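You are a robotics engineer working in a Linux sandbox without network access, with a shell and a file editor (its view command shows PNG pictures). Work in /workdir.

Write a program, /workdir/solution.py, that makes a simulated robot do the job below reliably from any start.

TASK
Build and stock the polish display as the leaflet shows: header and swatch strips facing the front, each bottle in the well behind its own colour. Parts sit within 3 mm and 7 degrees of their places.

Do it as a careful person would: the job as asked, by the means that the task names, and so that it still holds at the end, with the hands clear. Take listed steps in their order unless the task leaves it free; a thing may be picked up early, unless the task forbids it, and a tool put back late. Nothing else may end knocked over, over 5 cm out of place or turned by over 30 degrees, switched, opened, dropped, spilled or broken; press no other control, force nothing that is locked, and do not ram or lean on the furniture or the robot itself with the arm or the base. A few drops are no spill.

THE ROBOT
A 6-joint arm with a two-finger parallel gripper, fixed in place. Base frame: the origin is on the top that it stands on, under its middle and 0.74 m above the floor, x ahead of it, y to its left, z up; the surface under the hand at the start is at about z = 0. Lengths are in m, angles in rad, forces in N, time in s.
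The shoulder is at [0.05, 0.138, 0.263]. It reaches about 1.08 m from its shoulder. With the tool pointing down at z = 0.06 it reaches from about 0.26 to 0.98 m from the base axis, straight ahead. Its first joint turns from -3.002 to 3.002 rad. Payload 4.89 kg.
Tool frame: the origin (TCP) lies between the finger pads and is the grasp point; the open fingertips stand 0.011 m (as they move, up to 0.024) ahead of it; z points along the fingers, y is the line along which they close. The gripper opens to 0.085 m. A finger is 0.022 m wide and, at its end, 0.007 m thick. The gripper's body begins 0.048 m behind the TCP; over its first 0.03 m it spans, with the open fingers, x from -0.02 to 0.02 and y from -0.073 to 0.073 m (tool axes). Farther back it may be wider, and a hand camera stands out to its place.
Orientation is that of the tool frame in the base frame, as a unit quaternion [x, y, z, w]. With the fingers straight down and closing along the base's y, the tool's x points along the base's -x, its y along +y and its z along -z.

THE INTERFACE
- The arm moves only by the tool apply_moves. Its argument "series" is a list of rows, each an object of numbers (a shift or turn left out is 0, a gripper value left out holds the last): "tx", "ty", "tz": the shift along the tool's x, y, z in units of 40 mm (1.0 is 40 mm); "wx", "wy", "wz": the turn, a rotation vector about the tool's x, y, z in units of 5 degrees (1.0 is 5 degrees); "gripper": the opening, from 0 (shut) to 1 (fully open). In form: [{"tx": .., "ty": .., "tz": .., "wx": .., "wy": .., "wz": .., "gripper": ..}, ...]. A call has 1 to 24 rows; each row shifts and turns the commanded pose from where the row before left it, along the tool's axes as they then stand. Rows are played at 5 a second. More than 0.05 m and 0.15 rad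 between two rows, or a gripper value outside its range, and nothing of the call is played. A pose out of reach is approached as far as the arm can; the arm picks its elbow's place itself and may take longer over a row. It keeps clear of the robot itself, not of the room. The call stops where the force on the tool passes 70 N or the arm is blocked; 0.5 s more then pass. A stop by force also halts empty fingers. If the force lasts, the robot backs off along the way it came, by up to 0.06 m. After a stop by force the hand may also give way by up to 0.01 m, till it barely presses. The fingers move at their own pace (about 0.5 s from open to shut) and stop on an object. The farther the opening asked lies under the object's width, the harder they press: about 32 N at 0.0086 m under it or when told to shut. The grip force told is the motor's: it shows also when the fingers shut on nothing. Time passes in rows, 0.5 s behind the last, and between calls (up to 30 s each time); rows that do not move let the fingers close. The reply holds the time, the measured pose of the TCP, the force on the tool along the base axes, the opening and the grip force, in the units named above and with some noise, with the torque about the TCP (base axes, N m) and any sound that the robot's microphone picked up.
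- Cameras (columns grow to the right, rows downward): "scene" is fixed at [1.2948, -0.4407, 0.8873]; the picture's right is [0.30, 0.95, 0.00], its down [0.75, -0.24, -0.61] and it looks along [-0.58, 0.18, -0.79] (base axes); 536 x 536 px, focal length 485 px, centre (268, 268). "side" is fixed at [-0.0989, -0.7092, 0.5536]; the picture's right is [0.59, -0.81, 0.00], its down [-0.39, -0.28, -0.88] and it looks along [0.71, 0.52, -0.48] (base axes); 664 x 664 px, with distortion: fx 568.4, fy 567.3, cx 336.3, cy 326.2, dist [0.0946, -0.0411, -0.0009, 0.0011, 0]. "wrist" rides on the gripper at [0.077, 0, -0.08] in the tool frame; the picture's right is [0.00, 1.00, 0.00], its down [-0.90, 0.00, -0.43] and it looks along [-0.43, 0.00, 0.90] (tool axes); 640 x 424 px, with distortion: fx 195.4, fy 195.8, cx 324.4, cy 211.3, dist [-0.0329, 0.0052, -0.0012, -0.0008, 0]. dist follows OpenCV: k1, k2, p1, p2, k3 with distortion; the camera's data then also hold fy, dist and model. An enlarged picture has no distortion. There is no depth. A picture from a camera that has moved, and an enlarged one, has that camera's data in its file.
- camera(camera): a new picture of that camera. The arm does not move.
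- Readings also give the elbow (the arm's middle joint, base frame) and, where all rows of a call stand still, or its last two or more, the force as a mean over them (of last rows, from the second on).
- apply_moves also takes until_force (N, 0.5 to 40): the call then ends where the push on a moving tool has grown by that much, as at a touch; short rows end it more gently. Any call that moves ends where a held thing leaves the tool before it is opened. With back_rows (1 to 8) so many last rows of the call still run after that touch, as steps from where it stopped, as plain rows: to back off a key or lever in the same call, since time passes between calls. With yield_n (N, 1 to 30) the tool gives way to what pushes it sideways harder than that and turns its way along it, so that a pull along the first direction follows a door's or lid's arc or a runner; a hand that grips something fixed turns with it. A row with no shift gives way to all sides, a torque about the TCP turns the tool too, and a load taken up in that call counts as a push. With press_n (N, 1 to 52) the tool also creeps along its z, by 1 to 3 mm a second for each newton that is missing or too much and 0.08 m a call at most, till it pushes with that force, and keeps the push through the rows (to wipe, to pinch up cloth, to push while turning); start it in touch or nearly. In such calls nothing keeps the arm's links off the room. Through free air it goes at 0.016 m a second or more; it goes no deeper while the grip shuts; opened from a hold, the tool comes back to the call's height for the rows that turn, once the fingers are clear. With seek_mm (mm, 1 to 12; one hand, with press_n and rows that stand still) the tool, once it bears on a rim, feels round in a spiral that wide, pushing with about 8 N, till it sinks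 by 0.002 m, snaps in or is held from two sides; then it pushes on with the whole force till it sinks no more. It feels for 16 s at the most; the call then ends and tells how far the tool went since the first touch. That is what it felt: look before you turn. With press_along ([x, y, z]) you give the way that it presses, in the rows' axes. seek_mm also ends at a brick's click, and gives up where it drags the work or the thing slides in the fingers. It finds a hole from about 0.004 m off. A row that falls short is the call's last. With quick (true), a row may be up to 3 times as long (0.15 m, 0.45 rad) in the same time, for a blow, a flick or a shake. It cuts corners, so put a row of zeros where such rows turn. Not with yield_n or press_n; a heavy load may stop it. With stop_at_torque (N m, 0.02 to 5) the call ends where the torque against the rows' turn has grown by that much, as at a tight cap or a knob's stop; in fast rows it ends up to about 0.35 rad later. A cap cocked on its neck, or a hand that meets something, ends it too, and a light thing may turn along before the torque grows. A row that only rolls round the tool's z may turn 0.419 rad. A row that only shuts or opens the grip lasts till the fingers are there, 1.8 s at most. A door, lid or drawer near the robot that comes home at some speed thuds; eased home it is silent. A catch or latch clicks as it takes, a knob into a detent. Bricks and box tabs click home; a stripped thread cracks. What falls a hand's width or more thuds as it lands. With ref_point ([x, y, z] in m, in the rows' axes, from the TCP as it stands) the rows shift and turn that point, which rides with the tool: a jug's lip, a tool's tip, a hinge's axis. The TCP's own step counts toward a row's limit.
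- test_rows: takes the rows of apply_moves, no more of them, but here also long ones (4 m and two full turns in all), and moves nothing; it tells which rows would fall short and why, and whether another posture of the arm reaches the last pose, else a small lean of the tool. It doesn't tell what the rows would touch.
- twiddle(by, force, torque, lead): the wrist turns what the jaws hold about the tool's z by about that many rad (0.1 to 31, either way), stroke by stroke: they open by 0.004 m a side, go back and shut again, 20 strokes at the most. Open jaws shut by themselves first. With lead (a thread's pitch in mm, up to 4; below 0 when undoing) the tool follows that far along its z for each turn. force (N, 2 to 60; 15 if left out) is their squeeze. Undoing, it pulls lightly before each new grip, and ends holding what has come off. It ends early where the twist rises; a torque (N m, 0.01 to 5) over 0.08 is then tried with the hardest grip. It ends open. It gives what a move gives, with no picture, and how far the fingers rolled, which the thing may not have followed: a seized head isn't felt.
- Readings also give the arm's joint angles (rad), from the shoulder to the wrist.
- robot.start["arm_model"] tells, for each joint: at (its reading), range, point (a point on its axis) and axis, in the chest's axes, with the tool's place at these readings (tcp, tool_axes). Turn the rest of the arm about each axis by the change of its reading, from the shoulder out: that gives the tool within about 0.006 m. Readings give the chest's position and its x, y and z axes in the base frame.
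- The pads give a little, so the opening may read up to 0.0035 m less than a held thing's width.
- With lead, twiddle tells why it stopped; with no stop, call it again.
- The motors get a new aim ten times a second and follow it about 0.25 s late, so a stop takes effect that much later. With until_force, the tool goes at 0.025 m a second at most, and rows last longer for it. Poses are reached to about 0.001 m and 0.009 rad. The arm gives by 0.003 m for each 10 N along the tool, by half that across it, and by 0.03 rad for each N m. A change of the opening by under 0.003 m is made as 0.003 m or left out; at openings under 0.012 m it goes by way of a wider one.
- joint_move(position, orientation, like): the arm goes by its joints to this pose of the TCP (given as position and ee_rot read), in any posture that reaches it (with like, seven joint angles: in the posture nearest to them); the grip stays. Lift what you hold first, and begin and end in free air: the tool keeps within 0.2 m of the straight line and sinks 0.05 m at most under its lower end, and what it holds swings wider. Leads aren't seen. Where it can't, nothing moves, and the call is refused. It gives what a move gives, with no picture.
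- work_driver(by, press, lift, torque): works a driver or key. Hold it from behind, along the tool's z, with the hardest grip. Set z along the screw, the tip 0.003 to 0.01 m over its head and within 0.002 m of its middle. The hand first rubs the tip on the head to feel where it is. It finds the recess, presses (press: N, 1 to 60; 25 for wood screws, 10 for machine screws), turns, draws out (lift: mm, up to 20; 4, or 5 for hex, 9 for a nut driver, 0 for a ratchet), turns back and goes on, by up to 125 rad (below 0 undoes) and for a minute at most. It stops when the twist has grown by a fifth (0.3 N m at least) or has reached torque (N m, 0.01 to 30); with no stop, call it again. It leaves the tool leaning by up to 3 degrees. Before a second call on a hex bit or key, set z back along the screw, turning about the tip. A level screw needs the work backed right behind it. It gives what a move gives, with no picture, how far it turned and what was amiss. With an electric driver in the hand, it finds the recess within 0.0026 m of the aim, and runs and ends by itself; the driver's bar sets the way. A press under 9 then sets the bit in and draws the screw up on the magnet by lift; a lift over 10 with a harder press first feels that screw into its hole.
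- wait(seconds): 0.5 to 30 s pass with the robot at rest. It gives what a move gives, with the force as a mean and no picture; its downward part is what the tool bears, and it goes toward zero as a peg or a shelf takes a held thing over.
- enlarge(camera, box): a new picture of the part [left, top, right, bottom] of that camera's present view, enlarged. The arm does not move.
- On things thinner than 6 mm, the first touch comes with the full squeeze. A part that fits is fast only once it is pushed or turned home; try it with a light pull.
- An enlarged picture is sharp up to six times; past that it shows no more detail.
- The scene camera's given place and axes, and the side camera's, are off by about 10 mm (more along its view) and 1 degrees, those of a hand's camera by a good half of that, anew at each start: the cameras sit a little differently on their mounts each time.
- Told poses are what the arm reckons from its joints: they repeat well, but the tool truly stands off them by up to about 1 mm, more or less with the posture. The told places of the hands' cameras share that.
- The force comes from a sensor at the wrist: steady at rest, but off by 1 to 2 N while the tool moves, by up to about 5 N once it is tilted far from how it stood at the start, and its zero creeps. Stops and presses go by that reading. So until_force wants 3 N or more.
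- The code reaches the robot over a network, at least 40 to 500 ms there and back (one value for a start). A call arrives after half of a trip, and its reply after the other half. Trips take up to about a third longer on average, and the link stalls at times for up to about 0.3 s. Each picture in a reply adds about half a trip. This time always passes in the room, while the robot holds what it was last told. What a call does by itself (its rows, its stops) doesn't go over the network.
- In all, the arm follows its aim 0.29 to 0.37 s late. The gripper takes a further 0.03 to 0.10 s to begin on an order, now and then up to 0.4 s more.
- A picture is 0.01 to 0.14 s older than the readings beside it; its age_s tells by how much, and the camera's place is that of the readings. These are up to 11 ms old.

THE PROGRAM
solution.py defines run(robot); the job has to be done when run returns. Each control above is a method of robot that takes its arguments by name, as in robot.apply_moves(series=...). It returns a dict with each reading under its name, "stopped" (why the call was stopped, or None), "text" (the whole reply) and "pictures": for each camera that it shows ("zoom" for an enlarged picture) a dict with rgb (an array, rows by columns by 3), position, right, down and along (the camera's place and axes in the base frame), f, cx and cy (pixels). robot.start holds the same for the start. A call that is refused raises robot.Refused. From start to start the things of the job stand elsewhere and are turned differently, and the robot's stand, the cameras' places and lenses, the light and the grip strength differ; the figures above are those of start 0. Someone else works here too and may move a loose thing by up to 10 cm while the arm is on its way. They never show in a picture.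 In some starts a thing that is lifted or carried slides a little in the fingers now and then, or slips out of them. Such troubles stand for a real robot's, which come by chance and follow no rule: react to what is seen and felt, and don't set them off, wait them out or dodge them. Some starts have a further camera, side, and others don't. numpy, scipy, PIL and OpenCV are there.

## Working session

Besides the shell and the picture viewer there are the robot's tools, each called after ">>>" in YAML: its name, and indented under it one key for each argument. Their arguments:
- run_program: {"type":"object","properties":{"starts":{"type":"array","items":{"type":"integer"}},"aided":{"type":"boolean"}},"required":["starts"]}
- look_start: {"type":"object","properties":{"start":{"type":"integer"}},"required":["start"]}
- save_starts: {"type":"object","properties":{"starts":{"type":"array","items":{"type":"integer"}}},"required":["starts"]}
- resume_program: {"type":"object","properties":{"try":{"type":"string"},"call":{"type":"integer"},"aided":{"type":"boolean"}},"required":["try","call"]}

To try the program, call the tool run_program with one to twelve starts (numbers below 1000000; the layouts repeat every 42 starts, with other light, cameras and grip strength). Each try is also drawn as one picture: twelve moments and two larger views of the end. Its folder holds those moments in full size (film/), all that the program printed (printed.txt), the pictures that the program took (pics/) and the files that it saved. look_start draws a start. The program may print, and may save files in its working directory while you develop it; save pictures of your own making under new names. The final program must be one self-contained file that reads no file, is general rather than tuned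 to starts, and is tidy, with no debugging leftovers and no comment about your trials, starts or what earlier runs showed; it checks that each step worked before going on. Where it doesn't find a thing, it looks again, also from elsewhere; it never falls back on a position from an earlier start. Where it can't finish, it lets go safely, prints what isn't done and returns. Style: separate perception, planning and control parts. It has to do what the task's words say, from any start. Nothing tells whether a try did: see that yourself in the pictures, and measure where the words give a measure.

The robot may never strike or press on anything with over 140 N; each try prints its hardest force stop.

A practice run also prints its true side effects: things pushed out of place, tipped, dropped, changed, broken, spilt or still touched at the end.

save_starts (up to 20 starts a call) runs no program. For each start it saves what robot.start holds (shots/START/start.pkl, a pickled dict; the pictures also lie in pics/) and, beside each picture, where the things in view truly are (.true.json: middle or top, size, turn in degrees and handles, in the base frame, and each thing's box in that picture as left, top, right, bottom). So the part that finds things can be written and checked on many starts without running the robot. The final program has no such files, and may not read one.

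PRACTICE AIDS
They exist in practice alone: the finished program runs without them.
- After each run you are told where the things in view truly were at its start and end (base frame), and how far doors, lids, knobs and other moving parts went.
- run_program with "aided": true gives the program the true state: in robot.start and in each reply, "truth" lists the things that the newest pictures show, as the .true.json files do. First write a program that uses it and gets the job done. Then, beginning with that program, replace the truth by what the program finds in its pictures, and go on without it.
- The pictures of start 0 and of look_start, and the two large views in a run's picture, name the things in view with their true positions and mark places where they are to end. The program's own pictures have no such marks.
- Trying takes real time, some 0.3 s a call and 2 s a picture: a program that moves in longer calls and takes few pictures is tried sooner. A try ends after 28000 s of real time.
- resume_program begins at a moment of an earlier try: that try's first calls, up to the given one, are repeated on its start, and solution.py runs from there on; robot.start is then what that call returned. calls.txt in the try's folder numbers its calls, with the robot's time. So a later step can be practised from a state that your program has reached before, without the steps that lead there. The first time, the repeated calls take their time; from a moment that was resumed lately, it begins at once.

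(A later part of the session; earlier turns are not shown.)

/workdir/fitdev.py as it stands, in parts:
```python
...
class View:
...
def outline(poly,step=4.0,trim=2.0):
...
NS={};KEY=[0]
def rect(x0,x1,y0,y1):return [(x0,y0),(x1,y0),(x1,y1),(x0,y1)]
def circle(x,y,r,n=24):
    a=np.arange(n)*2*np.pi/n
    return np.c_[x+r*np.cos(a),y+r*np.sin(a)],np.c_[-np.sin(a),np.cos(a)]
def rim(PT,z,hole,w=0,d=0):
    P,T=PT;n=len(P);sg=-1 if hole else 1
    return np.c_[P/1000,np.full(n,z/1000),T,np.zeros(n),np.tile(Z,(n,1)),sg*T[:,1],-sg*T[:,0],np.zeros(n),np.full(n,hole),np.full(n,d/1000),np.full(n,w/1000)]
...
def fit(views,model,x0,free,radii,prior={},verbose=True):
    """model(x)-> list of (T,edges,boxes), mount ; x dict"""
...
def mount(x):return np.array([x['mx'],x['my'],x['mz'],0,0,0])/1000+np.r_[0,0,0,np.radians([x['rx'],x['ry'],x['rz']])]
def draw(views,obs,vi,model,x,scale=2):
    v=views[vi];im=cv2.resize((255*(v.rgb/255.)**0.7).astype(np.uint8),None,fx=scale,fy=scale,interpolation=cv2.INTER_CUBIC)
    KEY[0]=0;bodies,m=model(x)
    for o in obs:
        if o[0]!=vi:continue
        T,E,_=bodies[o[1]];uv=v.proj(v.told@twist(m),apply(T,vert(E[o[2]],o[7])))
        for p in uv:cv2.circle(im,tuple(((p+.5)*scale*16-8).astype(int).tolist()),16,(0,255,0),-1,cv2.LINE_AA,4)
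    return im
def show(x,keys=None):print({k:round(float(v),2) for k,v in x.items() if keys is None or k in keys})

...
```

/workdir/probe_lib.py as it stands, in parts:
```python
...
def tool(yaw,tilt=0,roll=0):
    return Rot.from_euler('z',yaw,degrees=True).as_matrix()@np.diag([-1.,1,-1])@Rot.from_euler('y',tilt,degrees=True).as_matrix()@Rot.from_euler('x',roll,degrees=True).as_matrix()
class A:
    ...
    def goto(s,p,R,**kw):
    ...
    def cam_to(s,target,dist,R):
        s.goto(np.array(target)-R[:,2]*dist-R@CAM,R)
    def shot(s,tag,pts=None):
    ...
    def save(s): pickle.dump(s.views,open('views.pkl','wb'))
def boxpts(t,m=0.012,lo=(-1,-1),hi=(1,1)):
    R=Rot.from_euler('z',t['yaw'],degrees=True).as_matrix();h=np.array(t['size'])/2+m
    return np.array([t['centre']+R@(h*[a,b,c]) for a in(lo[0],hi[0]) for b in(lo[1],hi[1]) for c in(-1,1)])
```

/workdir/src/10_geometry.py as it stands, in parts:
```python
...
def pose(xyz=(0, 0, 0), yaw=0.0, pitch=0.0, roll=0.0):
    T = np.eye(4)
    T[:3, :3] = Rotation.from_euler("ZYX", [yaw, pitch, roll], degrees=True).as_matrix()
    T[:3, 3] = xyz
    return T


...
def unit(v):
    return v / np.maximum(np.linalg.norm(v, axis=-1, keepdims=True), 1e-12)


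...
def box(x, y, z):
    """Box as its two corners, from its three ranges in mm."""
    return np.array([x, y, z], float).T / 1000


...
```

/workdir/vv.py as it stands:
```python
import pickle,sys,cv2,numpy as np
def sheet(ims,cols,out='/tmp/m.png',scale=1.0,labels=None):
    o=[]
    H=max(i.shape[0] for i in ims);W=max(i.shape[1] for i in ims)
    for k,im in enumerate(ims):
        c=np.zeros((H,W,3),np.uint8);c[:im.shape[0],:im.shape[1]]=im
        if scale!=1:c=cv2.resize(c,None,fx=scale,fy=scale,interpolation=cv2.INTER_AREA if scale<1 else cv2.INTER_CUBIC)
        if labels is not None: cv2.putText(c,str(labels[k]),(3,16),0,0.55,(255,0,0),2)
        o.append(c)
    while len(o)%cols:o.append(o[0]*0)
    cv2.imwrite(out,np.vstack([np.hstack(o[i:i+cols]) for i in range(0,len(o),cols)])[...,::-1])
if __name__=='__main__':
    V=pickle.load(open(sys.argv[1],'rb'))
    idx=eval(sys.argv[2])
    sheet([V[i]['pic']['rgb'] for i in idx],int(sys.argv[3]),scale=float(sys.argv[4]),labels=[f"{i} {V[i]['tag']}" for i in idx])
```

View /tmp/m.png

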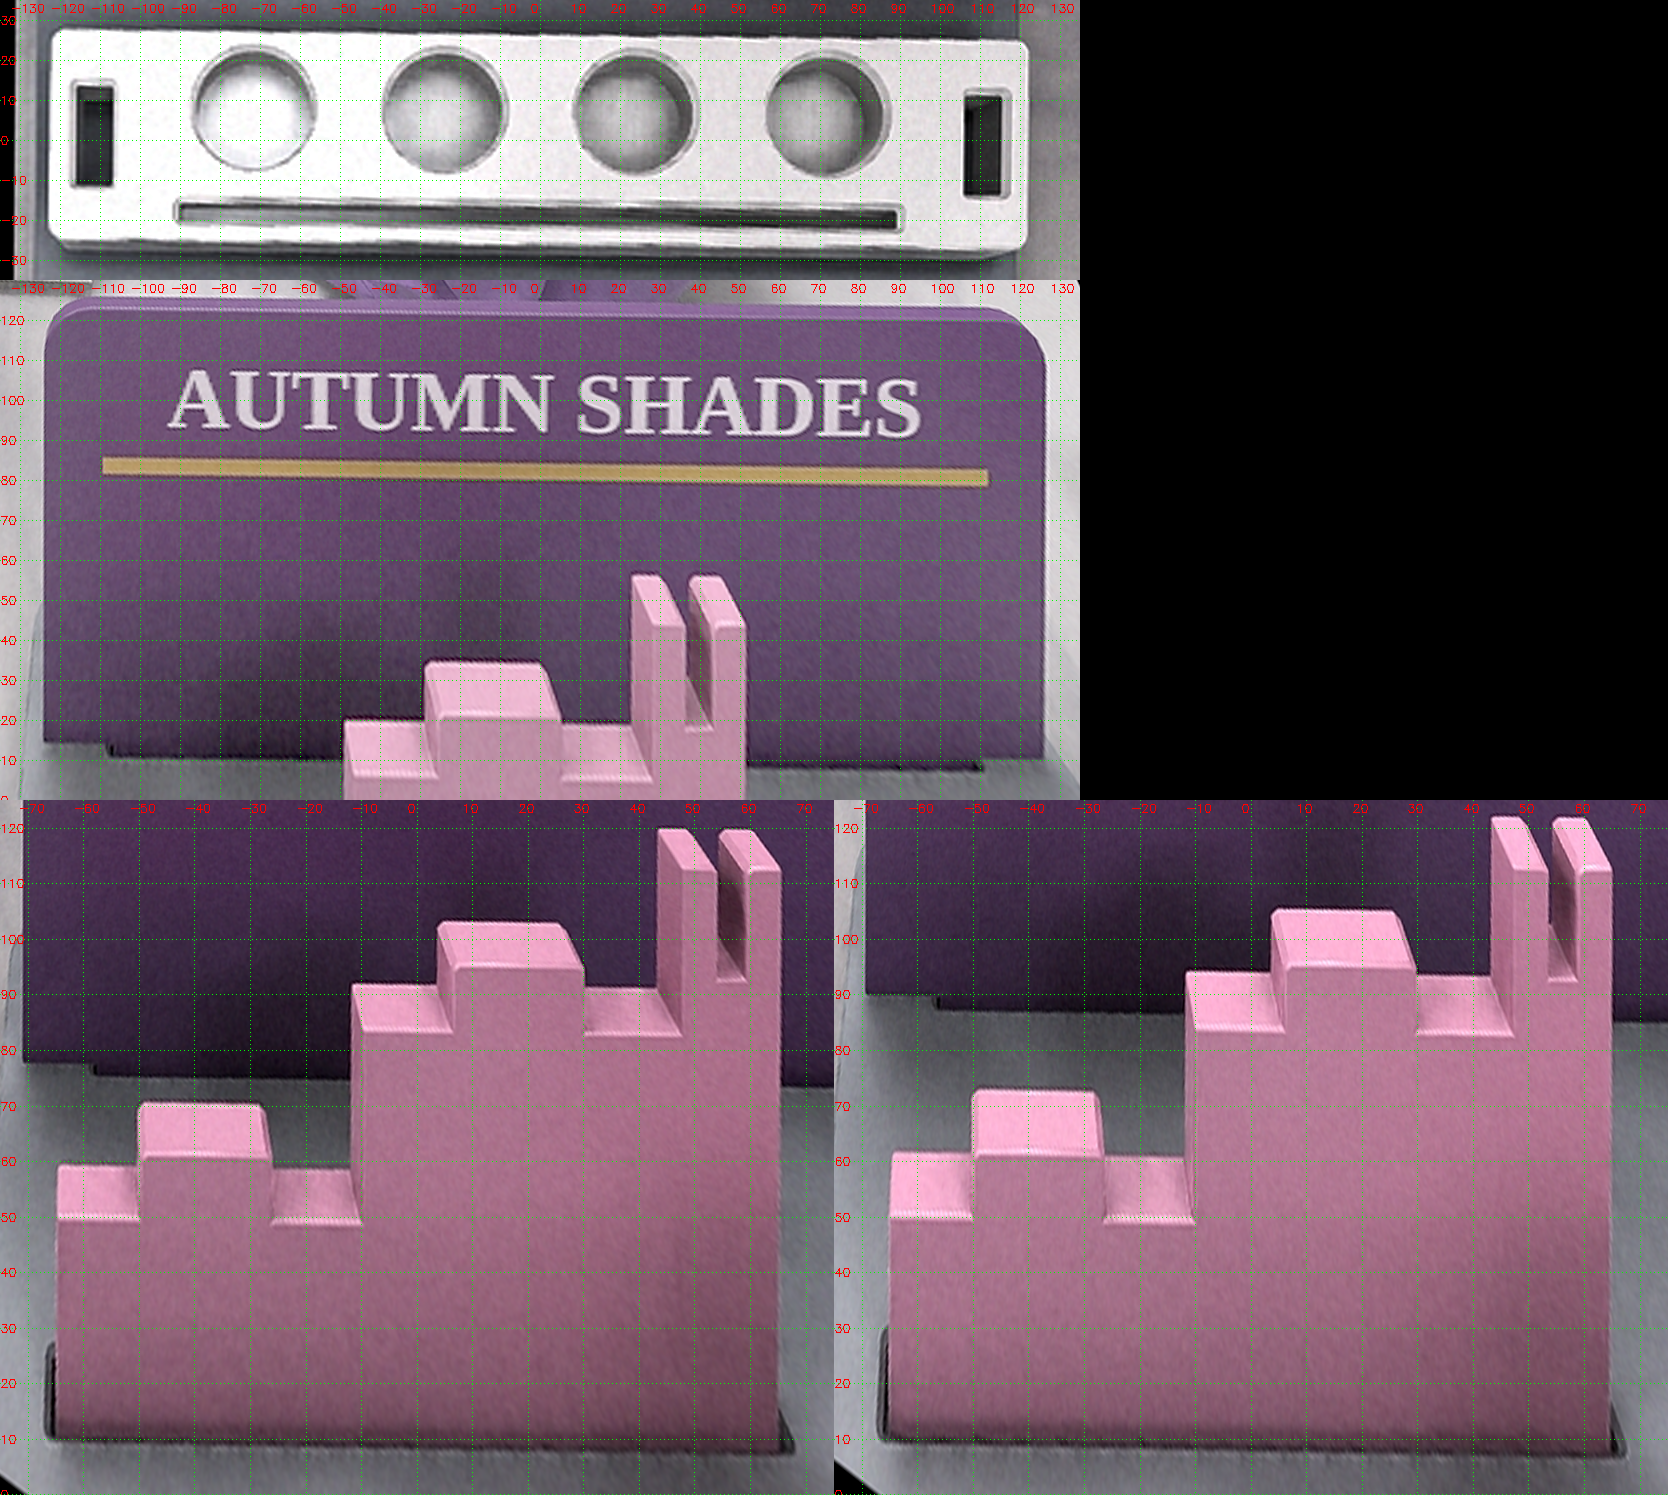

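```bash
cd /workdir; cat >> fitdev.py <<'E'
def plate(poly,th,c,step=4.0,skip=()):
    """outline in x,z (ccw), thickness along y"""
    P,T=outline(poly,step,1.5);n=len(P);E=[]
    o=np.zeros(n)
    for s in(-1,1):
        E.append(np.c_[P[:,0]/1000,o+s*th/2000,P[:,1]/1000,T[:,0],o,T[:,1],o,o+s,o,T[:,1],o,-T[:,0],o,o+c/1000,o+c/1000])
    poly=np.array(poly,float)
    for k in range(len(poly)):
        a,b,d=poly[k-1],poly[k],poly[(k+1)%len(poly)];t1=unit(b-a);t2=unit(d-b)
        if t1[0]*t2[1]-t1[1]*t2[0]>0.9:
            for y in(-0.2,0,0.2):E.append([[b[0]/1000,y*th/1000,b[1]/1000,0,1,0,t1[1],0,-t1[0],t2[1],0,-t2[0],0,c/1000,c/1000]])
    return np.vstack(E)
def P6(x,p):return pose(np.array([x[p+'x'],x[p+'y'],x[p+'z']])/1000,x[p+'yaw'],x.get(p+'pitch',0),x.get(p+'roll',0))
E
cat > cal1.py <<'E'
from fitdev import *
from vv import sheet
V=pickle.load(open('runs/007_start0/views.pkl','rb'));x0=pickle.load(open('x0.pkl','rb'))
M={k:x0[k] for k in['mx','my','mz','rx','ry','rz']}
out=[]
views=[View(v['pic']) for v in V if v['tag'] in('tier','tierq')]
def tier(x):
    E=[rim(outline(rect(-x['W']/2,x['W']/2,-x['D']/2,x['D']/2),5,6),14,0,x['c0'],x['c0'])]
    for s in(-1,1):E.append(rim(outline(rect(s*x['sx']-x['sw']/2,s*x['sx']+x['sw']/2,x['sy']-x['sl']/2,x['sy']+x['sl']/2),3),14,1,x['cw'],x['c']))
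    E.append(rim(outline(rect(-x['gl']/2,x['gl']/2,x['gy']-x['gw']/2,x['gy']+x['gw']/2)),14,1,x['cw'],x['c']))
    for k in range(4):E.append(rim(circle((k-1.5)*x['wp'],x['wy'],x['wr']),14,1,x['cw'],x['c']))
    E=np.vstack(E)
    return [(P6(x,p),E,None) for p in'ab'],mount(x)
x=dict(M,ax=972,ay=-244,az=16,ayaw=3.6,bx=977,by=-327,bz=16,byaw=3.6,W=246,D=53,c0=.8,c=1.5,cw=1,sx=112,sw=9.6,sy=0,sl=25.5,gl=181.5,gy=-19,gw=5.5,wp=48,wy=7,wr=15.2)
Pz=['ax','ay','ayaw','bx','by','byaw']
x,obs,_=fit(views,tier,x,Pz,[.003,.002,.001],verbose=False)
x,obs,_=fit(views,tier,x,Pz+['az','bz','W','D','sx','sw','sy','sl','gl','gy','gw','wp','wy','wr'],[.001]*4);show(x)
out.append(draw(views,obs,1,tier,x,1.5))
NS.clear()
views=[View(v['pic']) for v in V if v['tag'] in('side','header')]
def side(x):
    g=lambda *k:[x[i] for i in k]
    poly=[(-65,0),(65,0),(65,114),(x['h2'],114),(x['h2'],x['hz']),(x['h1'],x['hz']),(x['h1'],114),(x['p'],114),(x['p'],x['z2']),(x['t2']+x['tw']/2,x['z2']),(x['t2']+x['tw']/2,x['z2']+x['th']),(x['t2']-x['tw']/2,x['z2']+x['th']),(x['t2']-x['tw']/2,x['z2']),(x['r'],x['z2']),(x['r'],x['z1']),(x['t1']+x['tw']/2,x['z1']),(x['t1']+x['tw']/2,x['z1']+x['th']),(x['t1']-x['tw']/2,x['z1']+x['th']),(x['t1']-x['tw']/2,x['z1']),(-65,x['z1'])]
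    E=plate(poly,x['T'],x['c'],3);E=E[E[:,2]>0.016]
    E[:,12]=E[:,11]>0.5
    B=np.array([box((-64,64),(-3,3),(0,49)),box((-9,64),(-3,3),(0,83)),box((-49,-27),(-3,3),(0,61)),box((7,29),(-3,3),(0,95)),box((48,53),(-3,3),(0,113)),box((60,64),(-3,3),(0,113))])
    w=x['HW']/2
    H=plate([(-x['tg'],0),(x['tg'],0),(x['tg'],x['sh']),(w,x['sh']),(w,108),(w-14,122),(14-w,122),(-w,108),(-w,x['sh']),(-x['tg'],x['sh'])],4,x['c'],4)
    H=H[(H[:,2]>0.013)&(np.abs(H[:,3]*H[:,5])<0.1)]
    P,T=outline(rect(-x['gl'],x['gl'],x['gz']-x['gh']/2,x['gz']+x['gh']/2),5);o=np.zeros(len(P))
    H=np.vstack([H,np.c_[P[:,0]/1000,o-0.002,P[:,1]/1000,T[:,0],o,T[:,1],o,o-1,o,o,o-1,o,o+1,o,o]])
    return [(P6(x,'a'),E,B),(P6(x,'b'),E,B),(P6(x,'h'),H,np.array([box((-124,124),(-1,1),(0,115))]))],mount(x)
x=dict(M,ax=914,ay=-127,az=4,ayaw=3.6,bx=1017,by=-174,bz=4,byaw=3.6,hx=960,hy=-71,hyaw=3.6,h1=54,h2=59.5,p=47.5,z2=84,z1=50,t2=18,t1=-38,tw=24,th=12,r=-10.5,T=8,c=0.6,HW=250,tg=107,sh=14,gl=110,gz=82,gh=4)
x['hz']=4;x['hsz']=94
_s=side
def side2(x):
    b,m=_s(dict(x,hz=x['hsz']));b[2]=(P6(x,'h'),)+b[2][1:];return b,m
Pz=['ax','ay','ayaw','bx','by','byaw','hx','hy','hyaw']
x,obs,_=fit(views,side2,x,Pz,[.003,.002,.001],verbose=False)
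x.update(aroll=0,broll=0,hroll=0)
x,obs,_=fit(views,side2,x,Pz+['az','bz','hz','aroll','broll','hroll','h1','h2','hsz','p','z1','z2','t1','t2','tw','th','r','T','HW','sh','gl','gz','gh'],[.001]*4);show(x)
out.append(draw(views,obs,6,side2,x,1.5))
sheet(out,2)
E
python3 cal1.py; python3 vv.py runs/007_start0/views.pkl "[30,35,71,69]" 2 1; cp /tmp/m.png /tmp/m2.png;  python3 cal1.py >/dev/null
```

```text
0.001 6312 med 0.105 in 0.91
0.001 6277 med 0.094 in 0.94
0.001 6278 med 0.094 in 0.94
0.001 6278 med 0.094 in 0.95
{'mx': -1.56, 'my': -4.11, 'mz': -4.52, 'rx': 0.25, 'ry': -0.71, 'rz': 0.41, 'ax': 972.0, 'ay': -243.37, 'az': 15.36, 'ayaw': 3.37, 'bx': 976.94, 'by': -326.28, 'bz': 15.28, 'byaw': 3.41, 'W': 246.01, 'D': 53.02, 'c0': 0.8, 'c': 1.5, 'cw': 1.0, 'sx': 111.92, 'sw': 9.6, 'sy': -0.01, 'sl': 25.1, 'gl': 180.91, 'gy': -19.0, 'gw': 4.72, 'wp': 47.97, 'wy': 6.99, 'wr': 14.69}
0.001 4805 med 0.113 in 0.83
0.001 4824 med 0.12 in 0.8
0.001 4824 med 0.12 in 0.8
0.001 4823 med 0.12 in 0.8
{'mx': -1.56, 'my': -4.11, 'mz': -4.52, 'rx': 0.25, 'ry': -0.71, 'rz': 0.41, 'ax': 914.08, 'ay': -126.81, 'az': 3.57, 'ayaw': 3.49, 'bx': 1016.93, 'by': -173.94, 'bz': 3.02, 'byaw': 3.41, 'hx': 960.5, 'hy': -71.81, 'hyaw': 3.26, 'h1': 53.83, 'h2': 58.4, 'p': 47.09, 'z2': 84.1, 'z1': 49.22, 't2': 17.91, 't1': -38.11, 'tw': 23.66, 'th': 12.1, 'r': -10.0, 'T': 7.96, 'c': 0.6, 'HW': 249.19, 'tg': 107.0, 'sh': 14.58, 'gl': 109.8, 'gz': 82.7, 'gh': 4.06, 'hz': 3.66, 'hsz': 93.69, 'aroll': 0.13, 'broll': 0.02, 'hroll': -0.33}
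```

View /tmp/m.png

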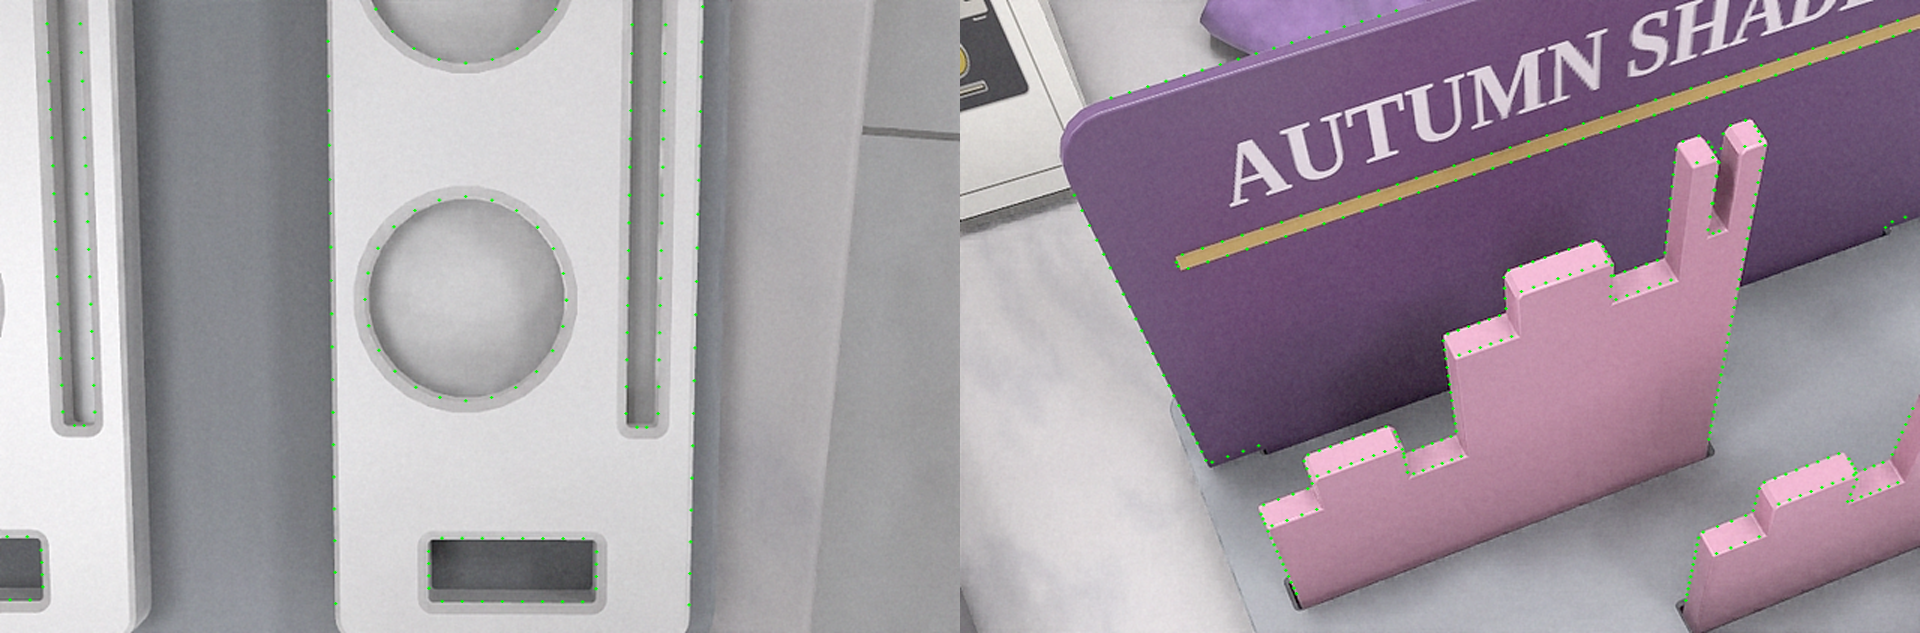

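View /tmp/m2.png

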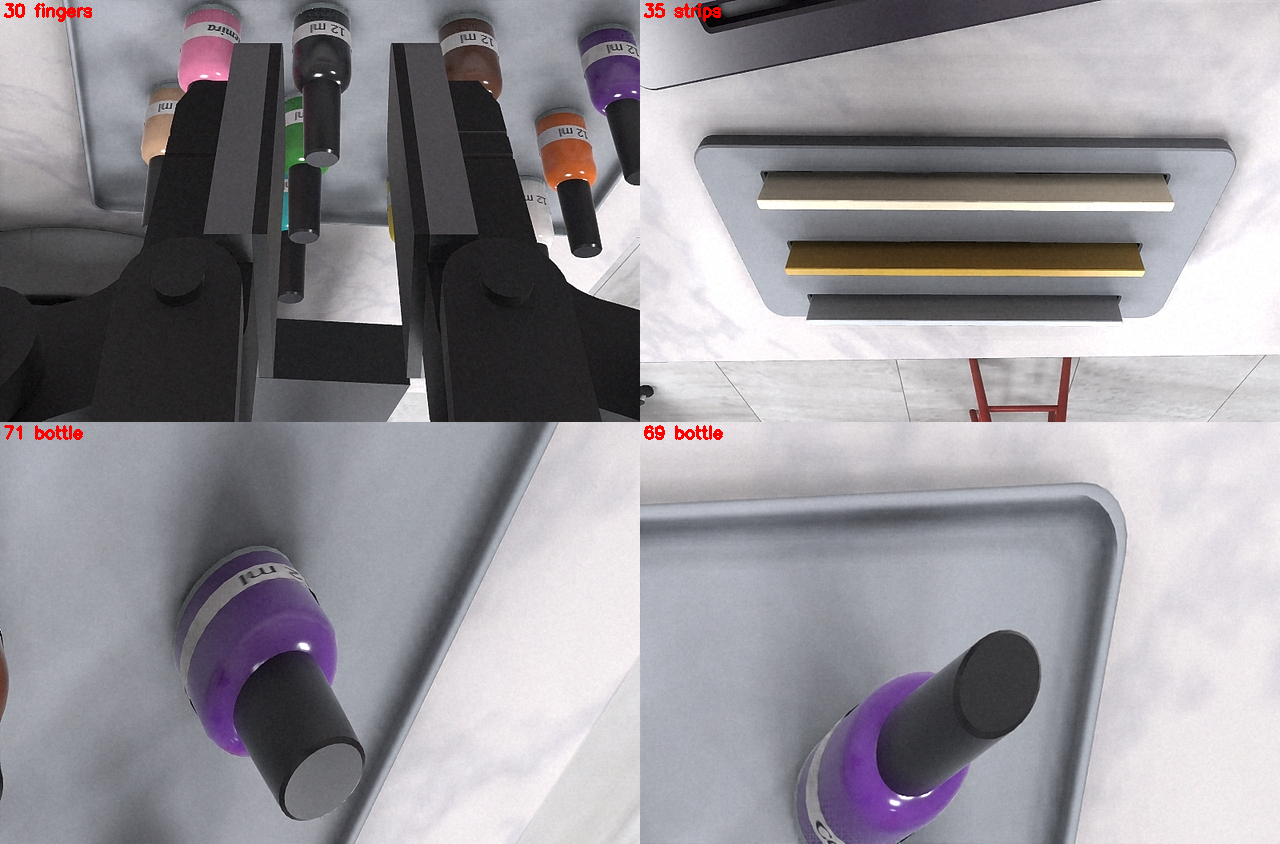

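```bash
cd /workdir; cat probe_lib.py > solution.py; cat >> solution.py <<'E'
def fixed(a,cam,pts,tag):
    p=a.r.start['pictures'][cam];d=np.array(pts)-p['position'];z=d@p['along']
    u=p['cx']+p['f']*(d@p['right'])/z;v=p['cy']+p['f']*(d@p['down'])/z;n=p['rgb'].shape[0]
    box=[int(np.clip(k,0,n)) for k in(u.min(),v.min(),u.max(),v.max())]
    try:a.views.append(dict(tag=tag,pic=a.r.enlarge(camera=cam,box=box)['pictures']['zoom'],st={k:v for k,v in a.st.items() if k not in('pictures','truth')}))
    except a.r.Refused as e:print(e)
def run(robot):
    a=A(robot)
    TT=robot.start['truth'];T={t['name']:t for t in TT}
    B=T['display base'];b=np.array(B['centre']);Rb=Rot.from_euler('z',B['yaw'],degrees=True).as_matrix()
    S=T['cream swatch strip'];y0=S['yaw'];Rs=Rot.from_euler('z',y0,degrees=True).as_matrix()
    a.goto(pose(a.st)[0]*[1,1,0]+[0,0,0.38],tool(0))
    S2=dict(S,centre=np.array(S['centre'])+Rs@[0,-0.034,0],size=[0.2,0.09,0.025])
    a.goto(S2['centre']+[0,0,0.36],tool(y0+60))
    a.cam_to(S2['centre'],0.26,tool(y0+90,-38)); a.shot('strips',boxpts(S2))
    a.shot('leaf',boxpts(dict(centre=b+Rs@[0.08,0.22,0.12],size=[0.22,0.15,0.2],yaw=y0)))
    a.shot('full',[0,0,640,424])
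    if abs(b[1]+0.099)>0.002: return a.save()
    a.goto([0.55,-0.3,0.25],tool(0))
    for yaw in(8,-82,-172):
        for loc in ([112,28,0],[-112,28,0],[0,-75,0]):
            c=b+Rb@loc/1000+[0,0,0.01]
            a.cam_to(c,0.15,tool(yaw,0)); a.shot('close',boxpts(dict(centre=c,size=[0.04,0.14,0] if loc[0] else[0.19,0.05,0],yaw=B['yaw']),0))
            a.shot('base',boxpts(B))
    a.goto([0.4,-0.4,0.25],tool(-90))
    P=T['purple lacquer bottle']
    a.cam_to(P['centre'],0.22,tool(-90,72)); a.shot('bottle',boxpts(P,0.005))
    a.goto([0.4,-0.4,0.25],tool(-90))
    c=np.array([0.45,-0.35,0.2])
    for yaw,gs in((-147,(1,0.72,0.28,0)),(-57,(0.28,))):
        a.goto(c,tool(yaw+180))
        for g in gs:
            a.st=robot.apply_moves(series=[dict(gripper=g)])
            fixed(a,'side',boxpts(dict(centre=c+[0,0,0.07],size=[0.14,0.14,0.2],yaw=0),0),'grip')
    fixed(a,'side',boxpts(dict(centre=c+[0,0,0.15],size=[0.3,0.3,0.4],yaw=0),0),'arm')
    a.save()
E
```

```text
(no output)
```

>>> run_program:
  starts: [0,9,17,28,33]
  aided: true

```text
start 0: the program ran to its end; ended at 83 s after 69 calls; force stops 0; side effects: none; picture: runs/010_start0/film.png
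truly, at the start (base frame, m): display base middle [0.625, -0.099, 0.01], turned 8.0 degrees; stepped side middle [0.914, -0.127, 0.061], turned 4.0 degrees; display tier middle [0.977, -0.327, 0.023], turned 4.0 degrees; stepped side middle [1.017, -0.174, 0.061], turned 4.0 degrees; display tier middle [0.972, -0.244, 0.023], turned 4.0 degrees; header panel middle [0.96, -0.071, 0.065], turned 4.0 degrees; red lacquer bottle middle [0.212, -0.064, 0.042], turned 1.0 degrees; pink lacquer bottle middle [0.362, -0.079, 0.042], turned 131.0 degrees; orange lacquer bottle middle [0.296, -0.278, 0.042], turned 1.0 degrees; yellow lacquer bottle middle [0.216, -0.208, 0.042], turned 1.0 degrees; cream swatch strip middle [0.633, -0.254, 0.017], turned -1.0 degrees; purple lacquer bottle middle [0.374, -0.276, 0.042], turned 1.0 degrees; blue lacquer bottle middle [0.294, -0.206, 0.042], turned 1.0 degrees; teal lacquer bottle middle [0.214, -0.136, 0.042], turned 1.0 degrees; green lacquer bottle middle [0.292, -0.134, 0.042], turned 1.0 degrees; silver swatch strip middle [0.631, -0.322, 0.017], turned -1.0 degrees
truly, at the end (base frame, m): display base middle [0.625, -0.099, 0.01], turned 8.0 degrees; stepped side middle [0.914, -0.127, 0.061], turned 4.0 degrees; display tier middle [0.977, -0.327, 0.023], turned 4.0 degrees; stepped side middle [1.017, -0.174, 0.061], turned 4.0 degrees; display tier middle [0.972, -0.244, 0.023], turned 4.0 degrees; header panel middle [0.96, -0.071, 0.065], turned 4.0 degrees; red lacquer bottle middle [0.212, -0.064, 0.042], turned 1.0 degrees; pink lacquer bottle middle [0.362, -0.079, 0.042], turned 131.0 degrees; orange lacquer bottle middle [0.296, -0.278, 0.042], turned 1.0 degrees; yellow lacquer bottle middle [0.216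, -0.208, 0.042], turned 1.0 degrees; cream swatch strip middle [0.633, -0.254, 0.017], turned -1.0 degrees; purple lacquer bottle middle [0.374, -0.276, 0.042], turned 1.0 degrees; blue lacquer bottle middle [0.294, -0.206, 0.042], turned 1.0 degrees; teal lacquer bottle middle [0.214, -0.136, 0.042], turned 1.0 degrees; green lacquer bottle middle [0.292, -0.134, 0.042], turned 1.0 degrees; silver swatch strip middle [0.631, -0.322, 0.017], turned -1.0 degrees
 err [-0.2  0.1 -0.2] [0.   0.   0.11] [0.07, 0.106, 0.0, 1.628, 1.733, 1.571, 0.07] [-0.6, -0.7, 0.2]
 err [-1.11 -0.41  0.7 ] [ 0.01 -0.26 -0.33] [-0.679, 0.325, 0.0, 1.363, 1.691, 1.569, -1.703] [0.2, 0.1, -0.4]
 err [-1.02 -0.39  0.42] [-0.21  0.17  0.03] [-0.888, 0.724, 0.0, 1.19, 1.379, 1.168, -2.555] [-0.1, -0.2, 0.4]
 err [0.3 0.1 0.3] [0.34 0.   0.34] [-0.785, 0.265, 0.0, 1.784, 2.046, 1.569, -0.791] [0.4, 0.4, -0.1]
 err [-0.07 -2.16 -1.3 ] [-0.01  0.11 -0.09] [-0.243, 0.827, 0.0, 1.337, 2.162, 1.571, -0.38] [0.7, 0.2, 0.5]
 err [0.05 0.01 0.3 ] [-0.01  0.11 -0.09] [-0.398, 0.44, 0.0, 2.063, 2.501, 1.573, -0.536] [0.3, 0.6, 0.0]
 err [0.31 1.12 0.4 ] [-0.21 -0.24 -0.09] [-0.443, 0.675, 0.0, 1.628, 2.307, 1.571, -0.581] [0.0, -0.1, 0.3]
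 err [-0.16  0.54  0.2 ] [-0.1   0.24  0.19] [-0.382, 0.721, 0.0, 1.541, 2.26, 1.573, 1.045] [-0.2, -0.1, 0.1]
 err [ 0.46  0.02 -0.6 ] [ 0.26 -0.23 -0.13] [-0.62, 0.372, 0.0, 2.187, 2.557, 1.566, 0.815] [0.9, 0.2, 0.8]
 err [ 0.32 -0.27  0.2 ] [-0.15 -0.17 -0.13] [-0.613, 0.616, 0.0, 1.742, 2.361, 1.573, 0.822] [-0.1, 0.7, 0.4]
 err [-1.36 -0.27 -0.3 ] [0.1  0.24 0.26] [-0.337, 0.553, 0.0, 1.859, 2.407, 1.571, 2.662] [0.1, 0.2, 0.1]
 err [0.36 0.51 0.  ] [0.1  0.24 0.26] [-0.606, 0.195, 0.0, 2.464, 2.655, 1.573, 2.393] [0.9, 0.0, 0.7]
 err [-0.48 -0.78  1.  ] [-0.1  -0.24 -0.32] [-0.609, 0.44, 0.0, 2.065, 2.508, 1.569, 2.398] [-0.1, 0.5, 0.1]
 err [-0.1  0.4  0.2] [ 0.08  0.08 -0.32] [-1.124, 0.154, 0.0, 1.925, 2.077, 1.573, 0.454] [0.6, 0.3, -0.2]
 err [ 0.8  -0.83  0.2 ] [-0.35 -0.14  0.2 ] [-1.311, 1.155, 0.0, 1.11, 1.025, 1.326, 0.08] [2.2, -0.7, 0.7]
 err [-0.5 -0.5  0.2] [ 0.32 -0.16 -0.  ] [-1.127, 0.155, 0.0, 1.923, 2.075, 1.566, 0.442] [0.1, -0.3, -0.5]
 err [ 0.1 -0.8 -0.9] [0.01 0.36 0.24] [-0.988, 0.225, 0.0, 1.99, 2.211, 1.576, -1.567] [-0.1, -0.7, 0.4]
 err [0.7 1.1 0.8] [ 0.    0.   -3.93] [-0.988, 0.22, 0.0, 1.995, 2.215, 1.571, -3.065] [0.6, -0.1, -0.8]

start 9: the program ran to its end; ended at 14 s after 9 calls; force stops 0; side effects: none; picture: runs/010_start9/film.png
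truly, at the start (base frame, m): display base middle [0.567, -0.26, 0.01], turned -173.0 degrees; stepped side middle [0.874, -0.254, 0.061], turned 1.0 degrees; display tier middle [0.927, -0.457, 0.023], turned 1.0 degrees; stepped side middle [0.974, -0.306, 0.061], turned 1.0 degrees; display tier middle [0.925, -0.374, 0.023], turned 1.0 degrees; header panel middle [0.923, -0.201, 0.065], turned 1.0 degrees; red lacquer bottle middle [0.189, -0.226, 0.042], turned -3.0 degrees; pink lacquer bottle middle [0.357, -0.223, 0.042], turned 19.0 degrees; orange lacquer bottle middle [0.254, -0.446, 0.042], turned -3.0 degrees; yellow lacquer bottle middle [0.18, -0.37, 0.042], turned -3.0 degrees; cream swatch strip middle [0.567, -0.411, 0.017], turned 3.0 degrees; purple lacquer bottle middle [0.332, -0.451, 0.042], turned -3.0 degrees; blue lacquer bottle middle [0.258, -0.374, 0.042], turned -3.0 degrees; teal lacquer bottle middle [0.184, -0.298, 0.042], turned -3.0 degrees; green lacquer bottle middle [0.262, -0.302, 0.042], turned -3.0 degrees; silver swatch strip middle [0.57, -0.479, 0.017], turned 3.0 degrees
truly, at the end (base frame, m): display base middle [0.567, -0.26, 0.01], turned -173.0 degrees; stepped side middle [0.874, -0.254, 0.061], turned 1.0 degrees; display tier middle [0.927, -0.457, 0.023], turned 1.0 degrees; stepped side middle [0.974, -0.306, 0.061], turned 1.0 degrees; display tier middle [0.925, -0.374, 0.023], turned 1.0 degrees; header panel middle [0.923, -0.201, 0.065], turned 1.0 degrees; red lacquer bottle middle [0.189, -0.226, 0.042], turned -3.0 degrees; pink lacquer bottle middle [0.357, -0.223, 0.042], turned 19.0 degrees; orange lacquer bottle middle [0.254, -0.446, 0.042], turned -3.0 degrees; yellow lacquer bottle middle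 [0.18, -0.37, 0.042], turned -3.0 degrees; cream swatch strip middle [0.567, -0.411, 0.017], turned 3.0 degrees; purple lacquer bottle middle [0.332, -0.451, 0.042], turned -3.0 degrees; blue lacquer bottle middle [0.258, -0.374, 0.042], turned -3.0 degrees; teal lacquer bottle middle [0.184, -0.298, 0.042], turned -3.0 degrees; green lacquer bottle middle [0.262, -0.302, 0.042], turned -3.0 degrees; silver swatch strip middle [0.57, -0.479, 0.017], turned 3.0 degrees
 err [ 0.1 -0.1  0. ] [0. 0. 0.] [-1.571, 0.005, 0.0, 1.733, 1.74, 1.571, -1.571] [-0.2, -0.2, -0.3]
 err [ 0.12  0.35 -0.3 ] [-0.1  -0.06 -0.07] [-0.918, 0.414, 0.0, 1.241, 1.658, 1.571, -2.016] [0.0, -0.2, 0.1]
 err [-0.73  0.    0.32] [ 0.05 -0.08 -0.03] [-1.056, 0.953, 0.0, 0.759, 1.1, 1.292, -2.768] [-0.6, -1.5, -0.8]

start 17: the program ran to its end; ended at 11 s after 9 calls; force stops 0; side effects: none; picture: runs/010_start17/film.png
truly, at the start (base frame, m): display base middle [0.502, 0.149, 0.01], turned 47.0 degrees; stepped side middle [0.732, 0.371, 0.061], turned 45.0 degrees; display tier middle [0.91, 0.262, 0.023], turned 45.0 degrees; stepped side middle [0.84, 0.404, 0.061], turned 45.0 degrees; display tier middle [0.852, 0.321, 0.023], turned 45.0 degrees; header panel middle [0.73, 0.444, 0.065], turned 45.0 degrees; red lacquer bottle middle [0.219, -0.119, 0.042], turned 43.0 degrees; pink lacquer bottle middle [0.333, -0.013, 0.042], turned 43.0 degrees; orange lacquer bottle middle [0.424, -0.224, 0.042], turned 43.0 degrees; yellow lacquer bottle middle [0.317, -0.224, 0.042], turned 43.0 degrees; cream swatch strip middle [0.645, 0.079, 0.017], turned 46.0 degrees; purple lacquer bottle middle [0.481, -0.171, 0.042], turned 43.0 degrees; blue lacquer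 bottle middle [0.375, -0.171, 0.042], turned 43.0 degrees; teal lacquer bottle middle [0.268, -0.172, 0.042], turned 43.0 degrees; green lacquer bottle middle [0.325, -0.118, 0.042], turned 43.0 degrees; silver swatch strip middle [0.694, 0.032, 0.017], turned 46.0 degrees
truly, at the end (base frame, m): display base middle [0.502, 0.149, 0.01], turned 47.0 degrees; stepped side middle [0.732, 0.371, 0.061], turned 45.0 degrees; display tier middle [0.91, 0.262, 0.023], turned 45.0 degrees; stepped side middle [0.84, 0.404, 0.061], turned 45.0 degrees; display tier middle [0.852, 0.321, 0.023], turned 45.0 degrees; header panel middle [0.73, 0.444, 0.065], turned 45.0 degrees; red lacquer bottle middle [0.219, -0.119, 0.042], turned 43.0 degrees; pink lacquer bottle middle [0.333, -0.013, 0.042], turned 43.0 degrees; orange lacquer bottle middle [0.424, -0.224, 0.042], turned 43.0 degrees; yellow lacquer bottle middle [0.317, -0.224, 0.042], turned 43.0 degrees; cream swatch strip middle [0.645, 0.079, 0.017], turned 46.0 degrees; purple lacquer bottle middle [0.481, -0.171, 0.042], turned 43.0 degrees; blue lacquer bottle middle [0.375, -0.171, 0.042], turned 43.0 degrees; teal lacquer bottle middle [0.268, -0.172, 0.042], turned 43.0 degrees; green lacquer bottle middle [0.325, -0.118, 0.042], turned 43.0 degrees; silver swatch strip middle [0.694, 0.032, 0.017], turned 46.0 degrees
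 err [0.1 0.  0.1] [0. 0. 0.] [0.269, 0.045, 0.0, 1.693, 1.738, 1.571, 0.269] [-0.3, -0.2, 0.6]
 err [-0.46 -0.08  0.  ] [ 0.11 -0.23 -0.31] [-0.131, 0.255, 0.0, 1.457, 1.717, 1.569, -1.977] [-0.7, 0.2, -0.1]
 err [-0.24  0.35 -0.48] [-0.1   0.39  0.38] [-0.286, 0.756, 0.0, 1.122, 1.267, 1.288, -2.754] [-0.1, -2.4, 0.3]

start 28: the program ran to its end; ended at 10 s after 9 calls; force stops 0; side effects: none; picture: runs/010_start28/film.png
truly, at the start (base frame, m): display base middle [0.603, -0.167, 0.01], turned -2.0 degrees; stepped side middle [0.868, -0.171, 0.061], turned 1.0 degrees; display tier middle [0.987, -0.382, 0.023], turned -178.0 degrees; stepped side middle [0.969, -0.223, 0.061], turned 1.0 degrees; display tier middle [0.92, -0.291, 0.023], turned 1.0 degrees; header panel middle [0.918, -0.118, 0.065], turned 1.0 degrees; red lacquer bottle middle [0.22, -0.127, 0.042], turned -2.0 degrees; pink lacquer bottle middle [0.376, -0.133, 0.042], turned -2.0 degrees; orange lacquer bottle middle [0.29, -0.345, 0.042], turned -2.0 degrees; yellow lacquer bottle middle [0.214, -0.27, 0.042], turned -2.0 degrees; cream swatch strip middle [0.64, -0.309, 0.017], turned 0.0 degrees; purple lacquer bottle middle [0.368, -0.348, 0.042], turned -2.0 degrees; blue lacquer bottle middle [0.292, -0.273, 0.042], turned -2.0 degrees; teal lacquer bottle middle [0.217, -0.199, 0.042], turned -2.0 degrees; green lacquer bottle middle [0.295, -0.202, 0.042], turned -2.0 degrees; silver swatch strip middle [0.64, -0.377, 0.017], turned 0.0 degrees
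truly, at the end (base frame, m): display base middle [0.603, -0.167, 0.01], turned -2.0 degrees; stepped side middle [0.868, -0.171, 0.061], turned 1.0 degrees; display tier middle [0.987, -0.382, 0.023], turned -178.0 degrees; stepped side middle [0.969, -0.223, 0.061], turned 1.0 degrees; display tier middle [0.92, -0.291, 0.023], turned 1.0 degrees; header panel middle [0.918, -0.118, 0.065], turned 1.0 degrees; red lacquer bottle middle [0.22, -0.127, 0.042], turned -2.0 degrees; pink lacquer bottle middle [0.376, -0.133, 0.042], turned -2.0 degrees; orange lacquer bottle middle [0.29, -0.345, 0.042], turned -2.0 degrees; yellow lacquer bottle middle [0.214, -0.27, 0.042], turned -2.0 degrees; cream swatch strip middle [0.64, -0.309, 0.017], turned 0.0 degrees; purple lacquer bottle middle [0.368, -0.348, 0.042], turned -2.0 degrees; blue lacquer bottle middle [0.292, -0.273, 0.042], turned -2.0 degrees; teal lacquer bottle middle [0.217, -0.199, 0.042], turned -2.0 degrees; green lacquer bottle middle [0.295, -0.202, 0.042], turned -2.0 degrees; silver swatch strip middle [0.64, -0.377, 0.017], turned 0.0 degrees
 err [-0.2 -0.2 -0.1] [0. 0. 0.] [-0.297, -0.133, 0.0, 1.862, 1.73, 1.571, -0.297] [0.1, -0.7, -0.4]
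 err [ 0.2 -0.  -0.4] [-0.02  0.26 -0.25] [-0.733, 0.414, 0.0, 1.243, 1.653, 1.573, -1.778] [0.4, 0.3, 0.2]
 err [ 0.8  -0.08  0.22] [ 0.13 -0.23  0.18] [-0.922, 0.846, 0.0, 0.969, 1.258, 1.187, -2.609] [-0.4, 0.3, 0.3]

start 33: the program ran to its end; ended at 9 s after 9 calls; force stops 0; side effects: none; picture: runs/010_start33/film.png
truly, at the start (base frame, m): display base middle [0.691, -0.271, 0.01], turned -180.0 degrees; stepped side middle [0.929, -0.268, 0.061], turned -2.0 degrees; display tier middle [0.97, -0.473, 0.023], turned -2.0 degrees; stepped side middle [1.026, -0.325, 0.061], turned -2.0 degrees; display tier middle [0.974, -0.39, 0.023], turned -2.0 degrees; header panel middle [0.981, -0.217, 0.065], turned -2.0 degrees; red lacquer bottle middle [0.224, -0.225, 0.042], turned 2.0 degrees; pink lacquer bottle middle [0.391, -0.228, 0.042], turned 162.0 degrees; orange lacquer bottle middle [0.308, -0.439, 0.042], turned 2.0 degrees; yellow lacquer bottle middle [0.228, -0.369, 0.042], turned 2.0 degrees; cream swatch strip middle [0.64, -0.408, 0.017], turned 1.0 degrees; purple lacquer bottle middle [0.386, -0.437, 0.042], turned 2.0 degrees; blue lacquer bottle middle [0.306, -0.367, 0.042], turned 2.0 degrees; teal lacquer bottle middle [0.226, -0.297, 0.042], turned 2.0 degrees; green lacquer bottle middle [0.304, -0.295, 0.042], turned 2.0 degrees; silver swatch strip middle [0.642, -0.476, 0.017], turned 1.0 degrees
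truly, at the end (base frame, m): display base middle [0.691, -0.271, 0.01], turned -180.0 degrees; stepped side middle [0.929, -0.268, 0.061], turned -2.0 degrees; display tier middle [0.97, -0.473, 0.023], turned -2.0 degrees; stepped side middle [1.026, -0.325, 0.061], turned -2.0 degrees; display tier middle [0.974, -0.39, 0.023], turned -2.0 degrees; header panel middle [0.981, -0.217, 0.065], turned -2.0 degrees; red lacquer bottle middle [0.224, -0.225, 0.042], turned 2.0 degrees; pink lacquer bottle middle [0.391, -0.228, 0.042], turned 162.0 degrees; orange lacquer bottle middle [0.308, -0.439, 0.042], turned 2.0 degrees; yellow lacquer bottle middle [0.228, -0.369, 0.042], turned 2.0 degrees; cream swatch strip middle [0.64, -0.408, 0.017], turned 1.0 degrees; purple lacquer bottle middle [0.386, -0.437, 0.042], turned 2.0 degrees; blue lacquer bottle middle [0.306, -0.367, 0.042], turned 2.0 degrees; teal lacquer bottle middle [0.226, -0.297, 0.042], turned 2.0 degrees; green lacquer bottle middle [0.304, -0.295, 0.042], turned 2.0 degrees; silver swatch strip middle [0.642, -0.476, 0.017], turned 1.0 degrees
 err [ 0.   0.3 -0.1] [0. 0. 0.] [-1.037, 0.045, 0.0, 1.693, 1.738, 1.571, -1.037] [0.4, 0.3, -0.1]
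 err [-0.09  0.19  0.1 ] [ 0.26  0.02 -0.07] [-0.836, 0.56, 0.0, 1.021, 1.58, 1.567, -1.899] [-0.5, 0.1, -0.2]
 err [ 0.12 -1.59 -0.38] [-0.21 -0.01  0.02] [-0.988, 1.119, 0.0, 0.443, 0.981, 1.237, -2.676] [-0.2, -0.2, 2.6]
```

```bash
cd /workdir; ls runs | tail -5; python3 - <<'E'
import pickle,glob
from vv import sheet
D=sorted(glob.glob('runs/*'))[-5:]
VV=[pickle.load(open(d+'/views.pkl','rb')) for d in D]
sheet([V[k]['pic']['rgb'] for k in(0,1) for V in VV],5,scale=0.6)
print([(i,v['tag']) for i,v in enumerate(VV[0])])
E
```

```text
010_start0
010_start17
010_start28
010_start33
010_start9
[(0, 'strips'), (1, 'leaf'), (2, 'full'), (3, 'close'), (4, 'base'), (5, 'close'), (6, 'base'), (7, 'close'), (8, 'base'), (9, 'close'), (10, 'base'), (11, 'close'), (12, 'base'), (13, 'close'), (14, 'base'), (15, 'close'), (16, 'base'), (17, 'close'), (18, 'base'), (19, 'close'), (20, 'base'), (21, 'bottle'), (22, 'grip'), (23, 'grip'), (24, 'grip'), (25, 'grip'), (26, 'grip'), (27, 'arm')]
```

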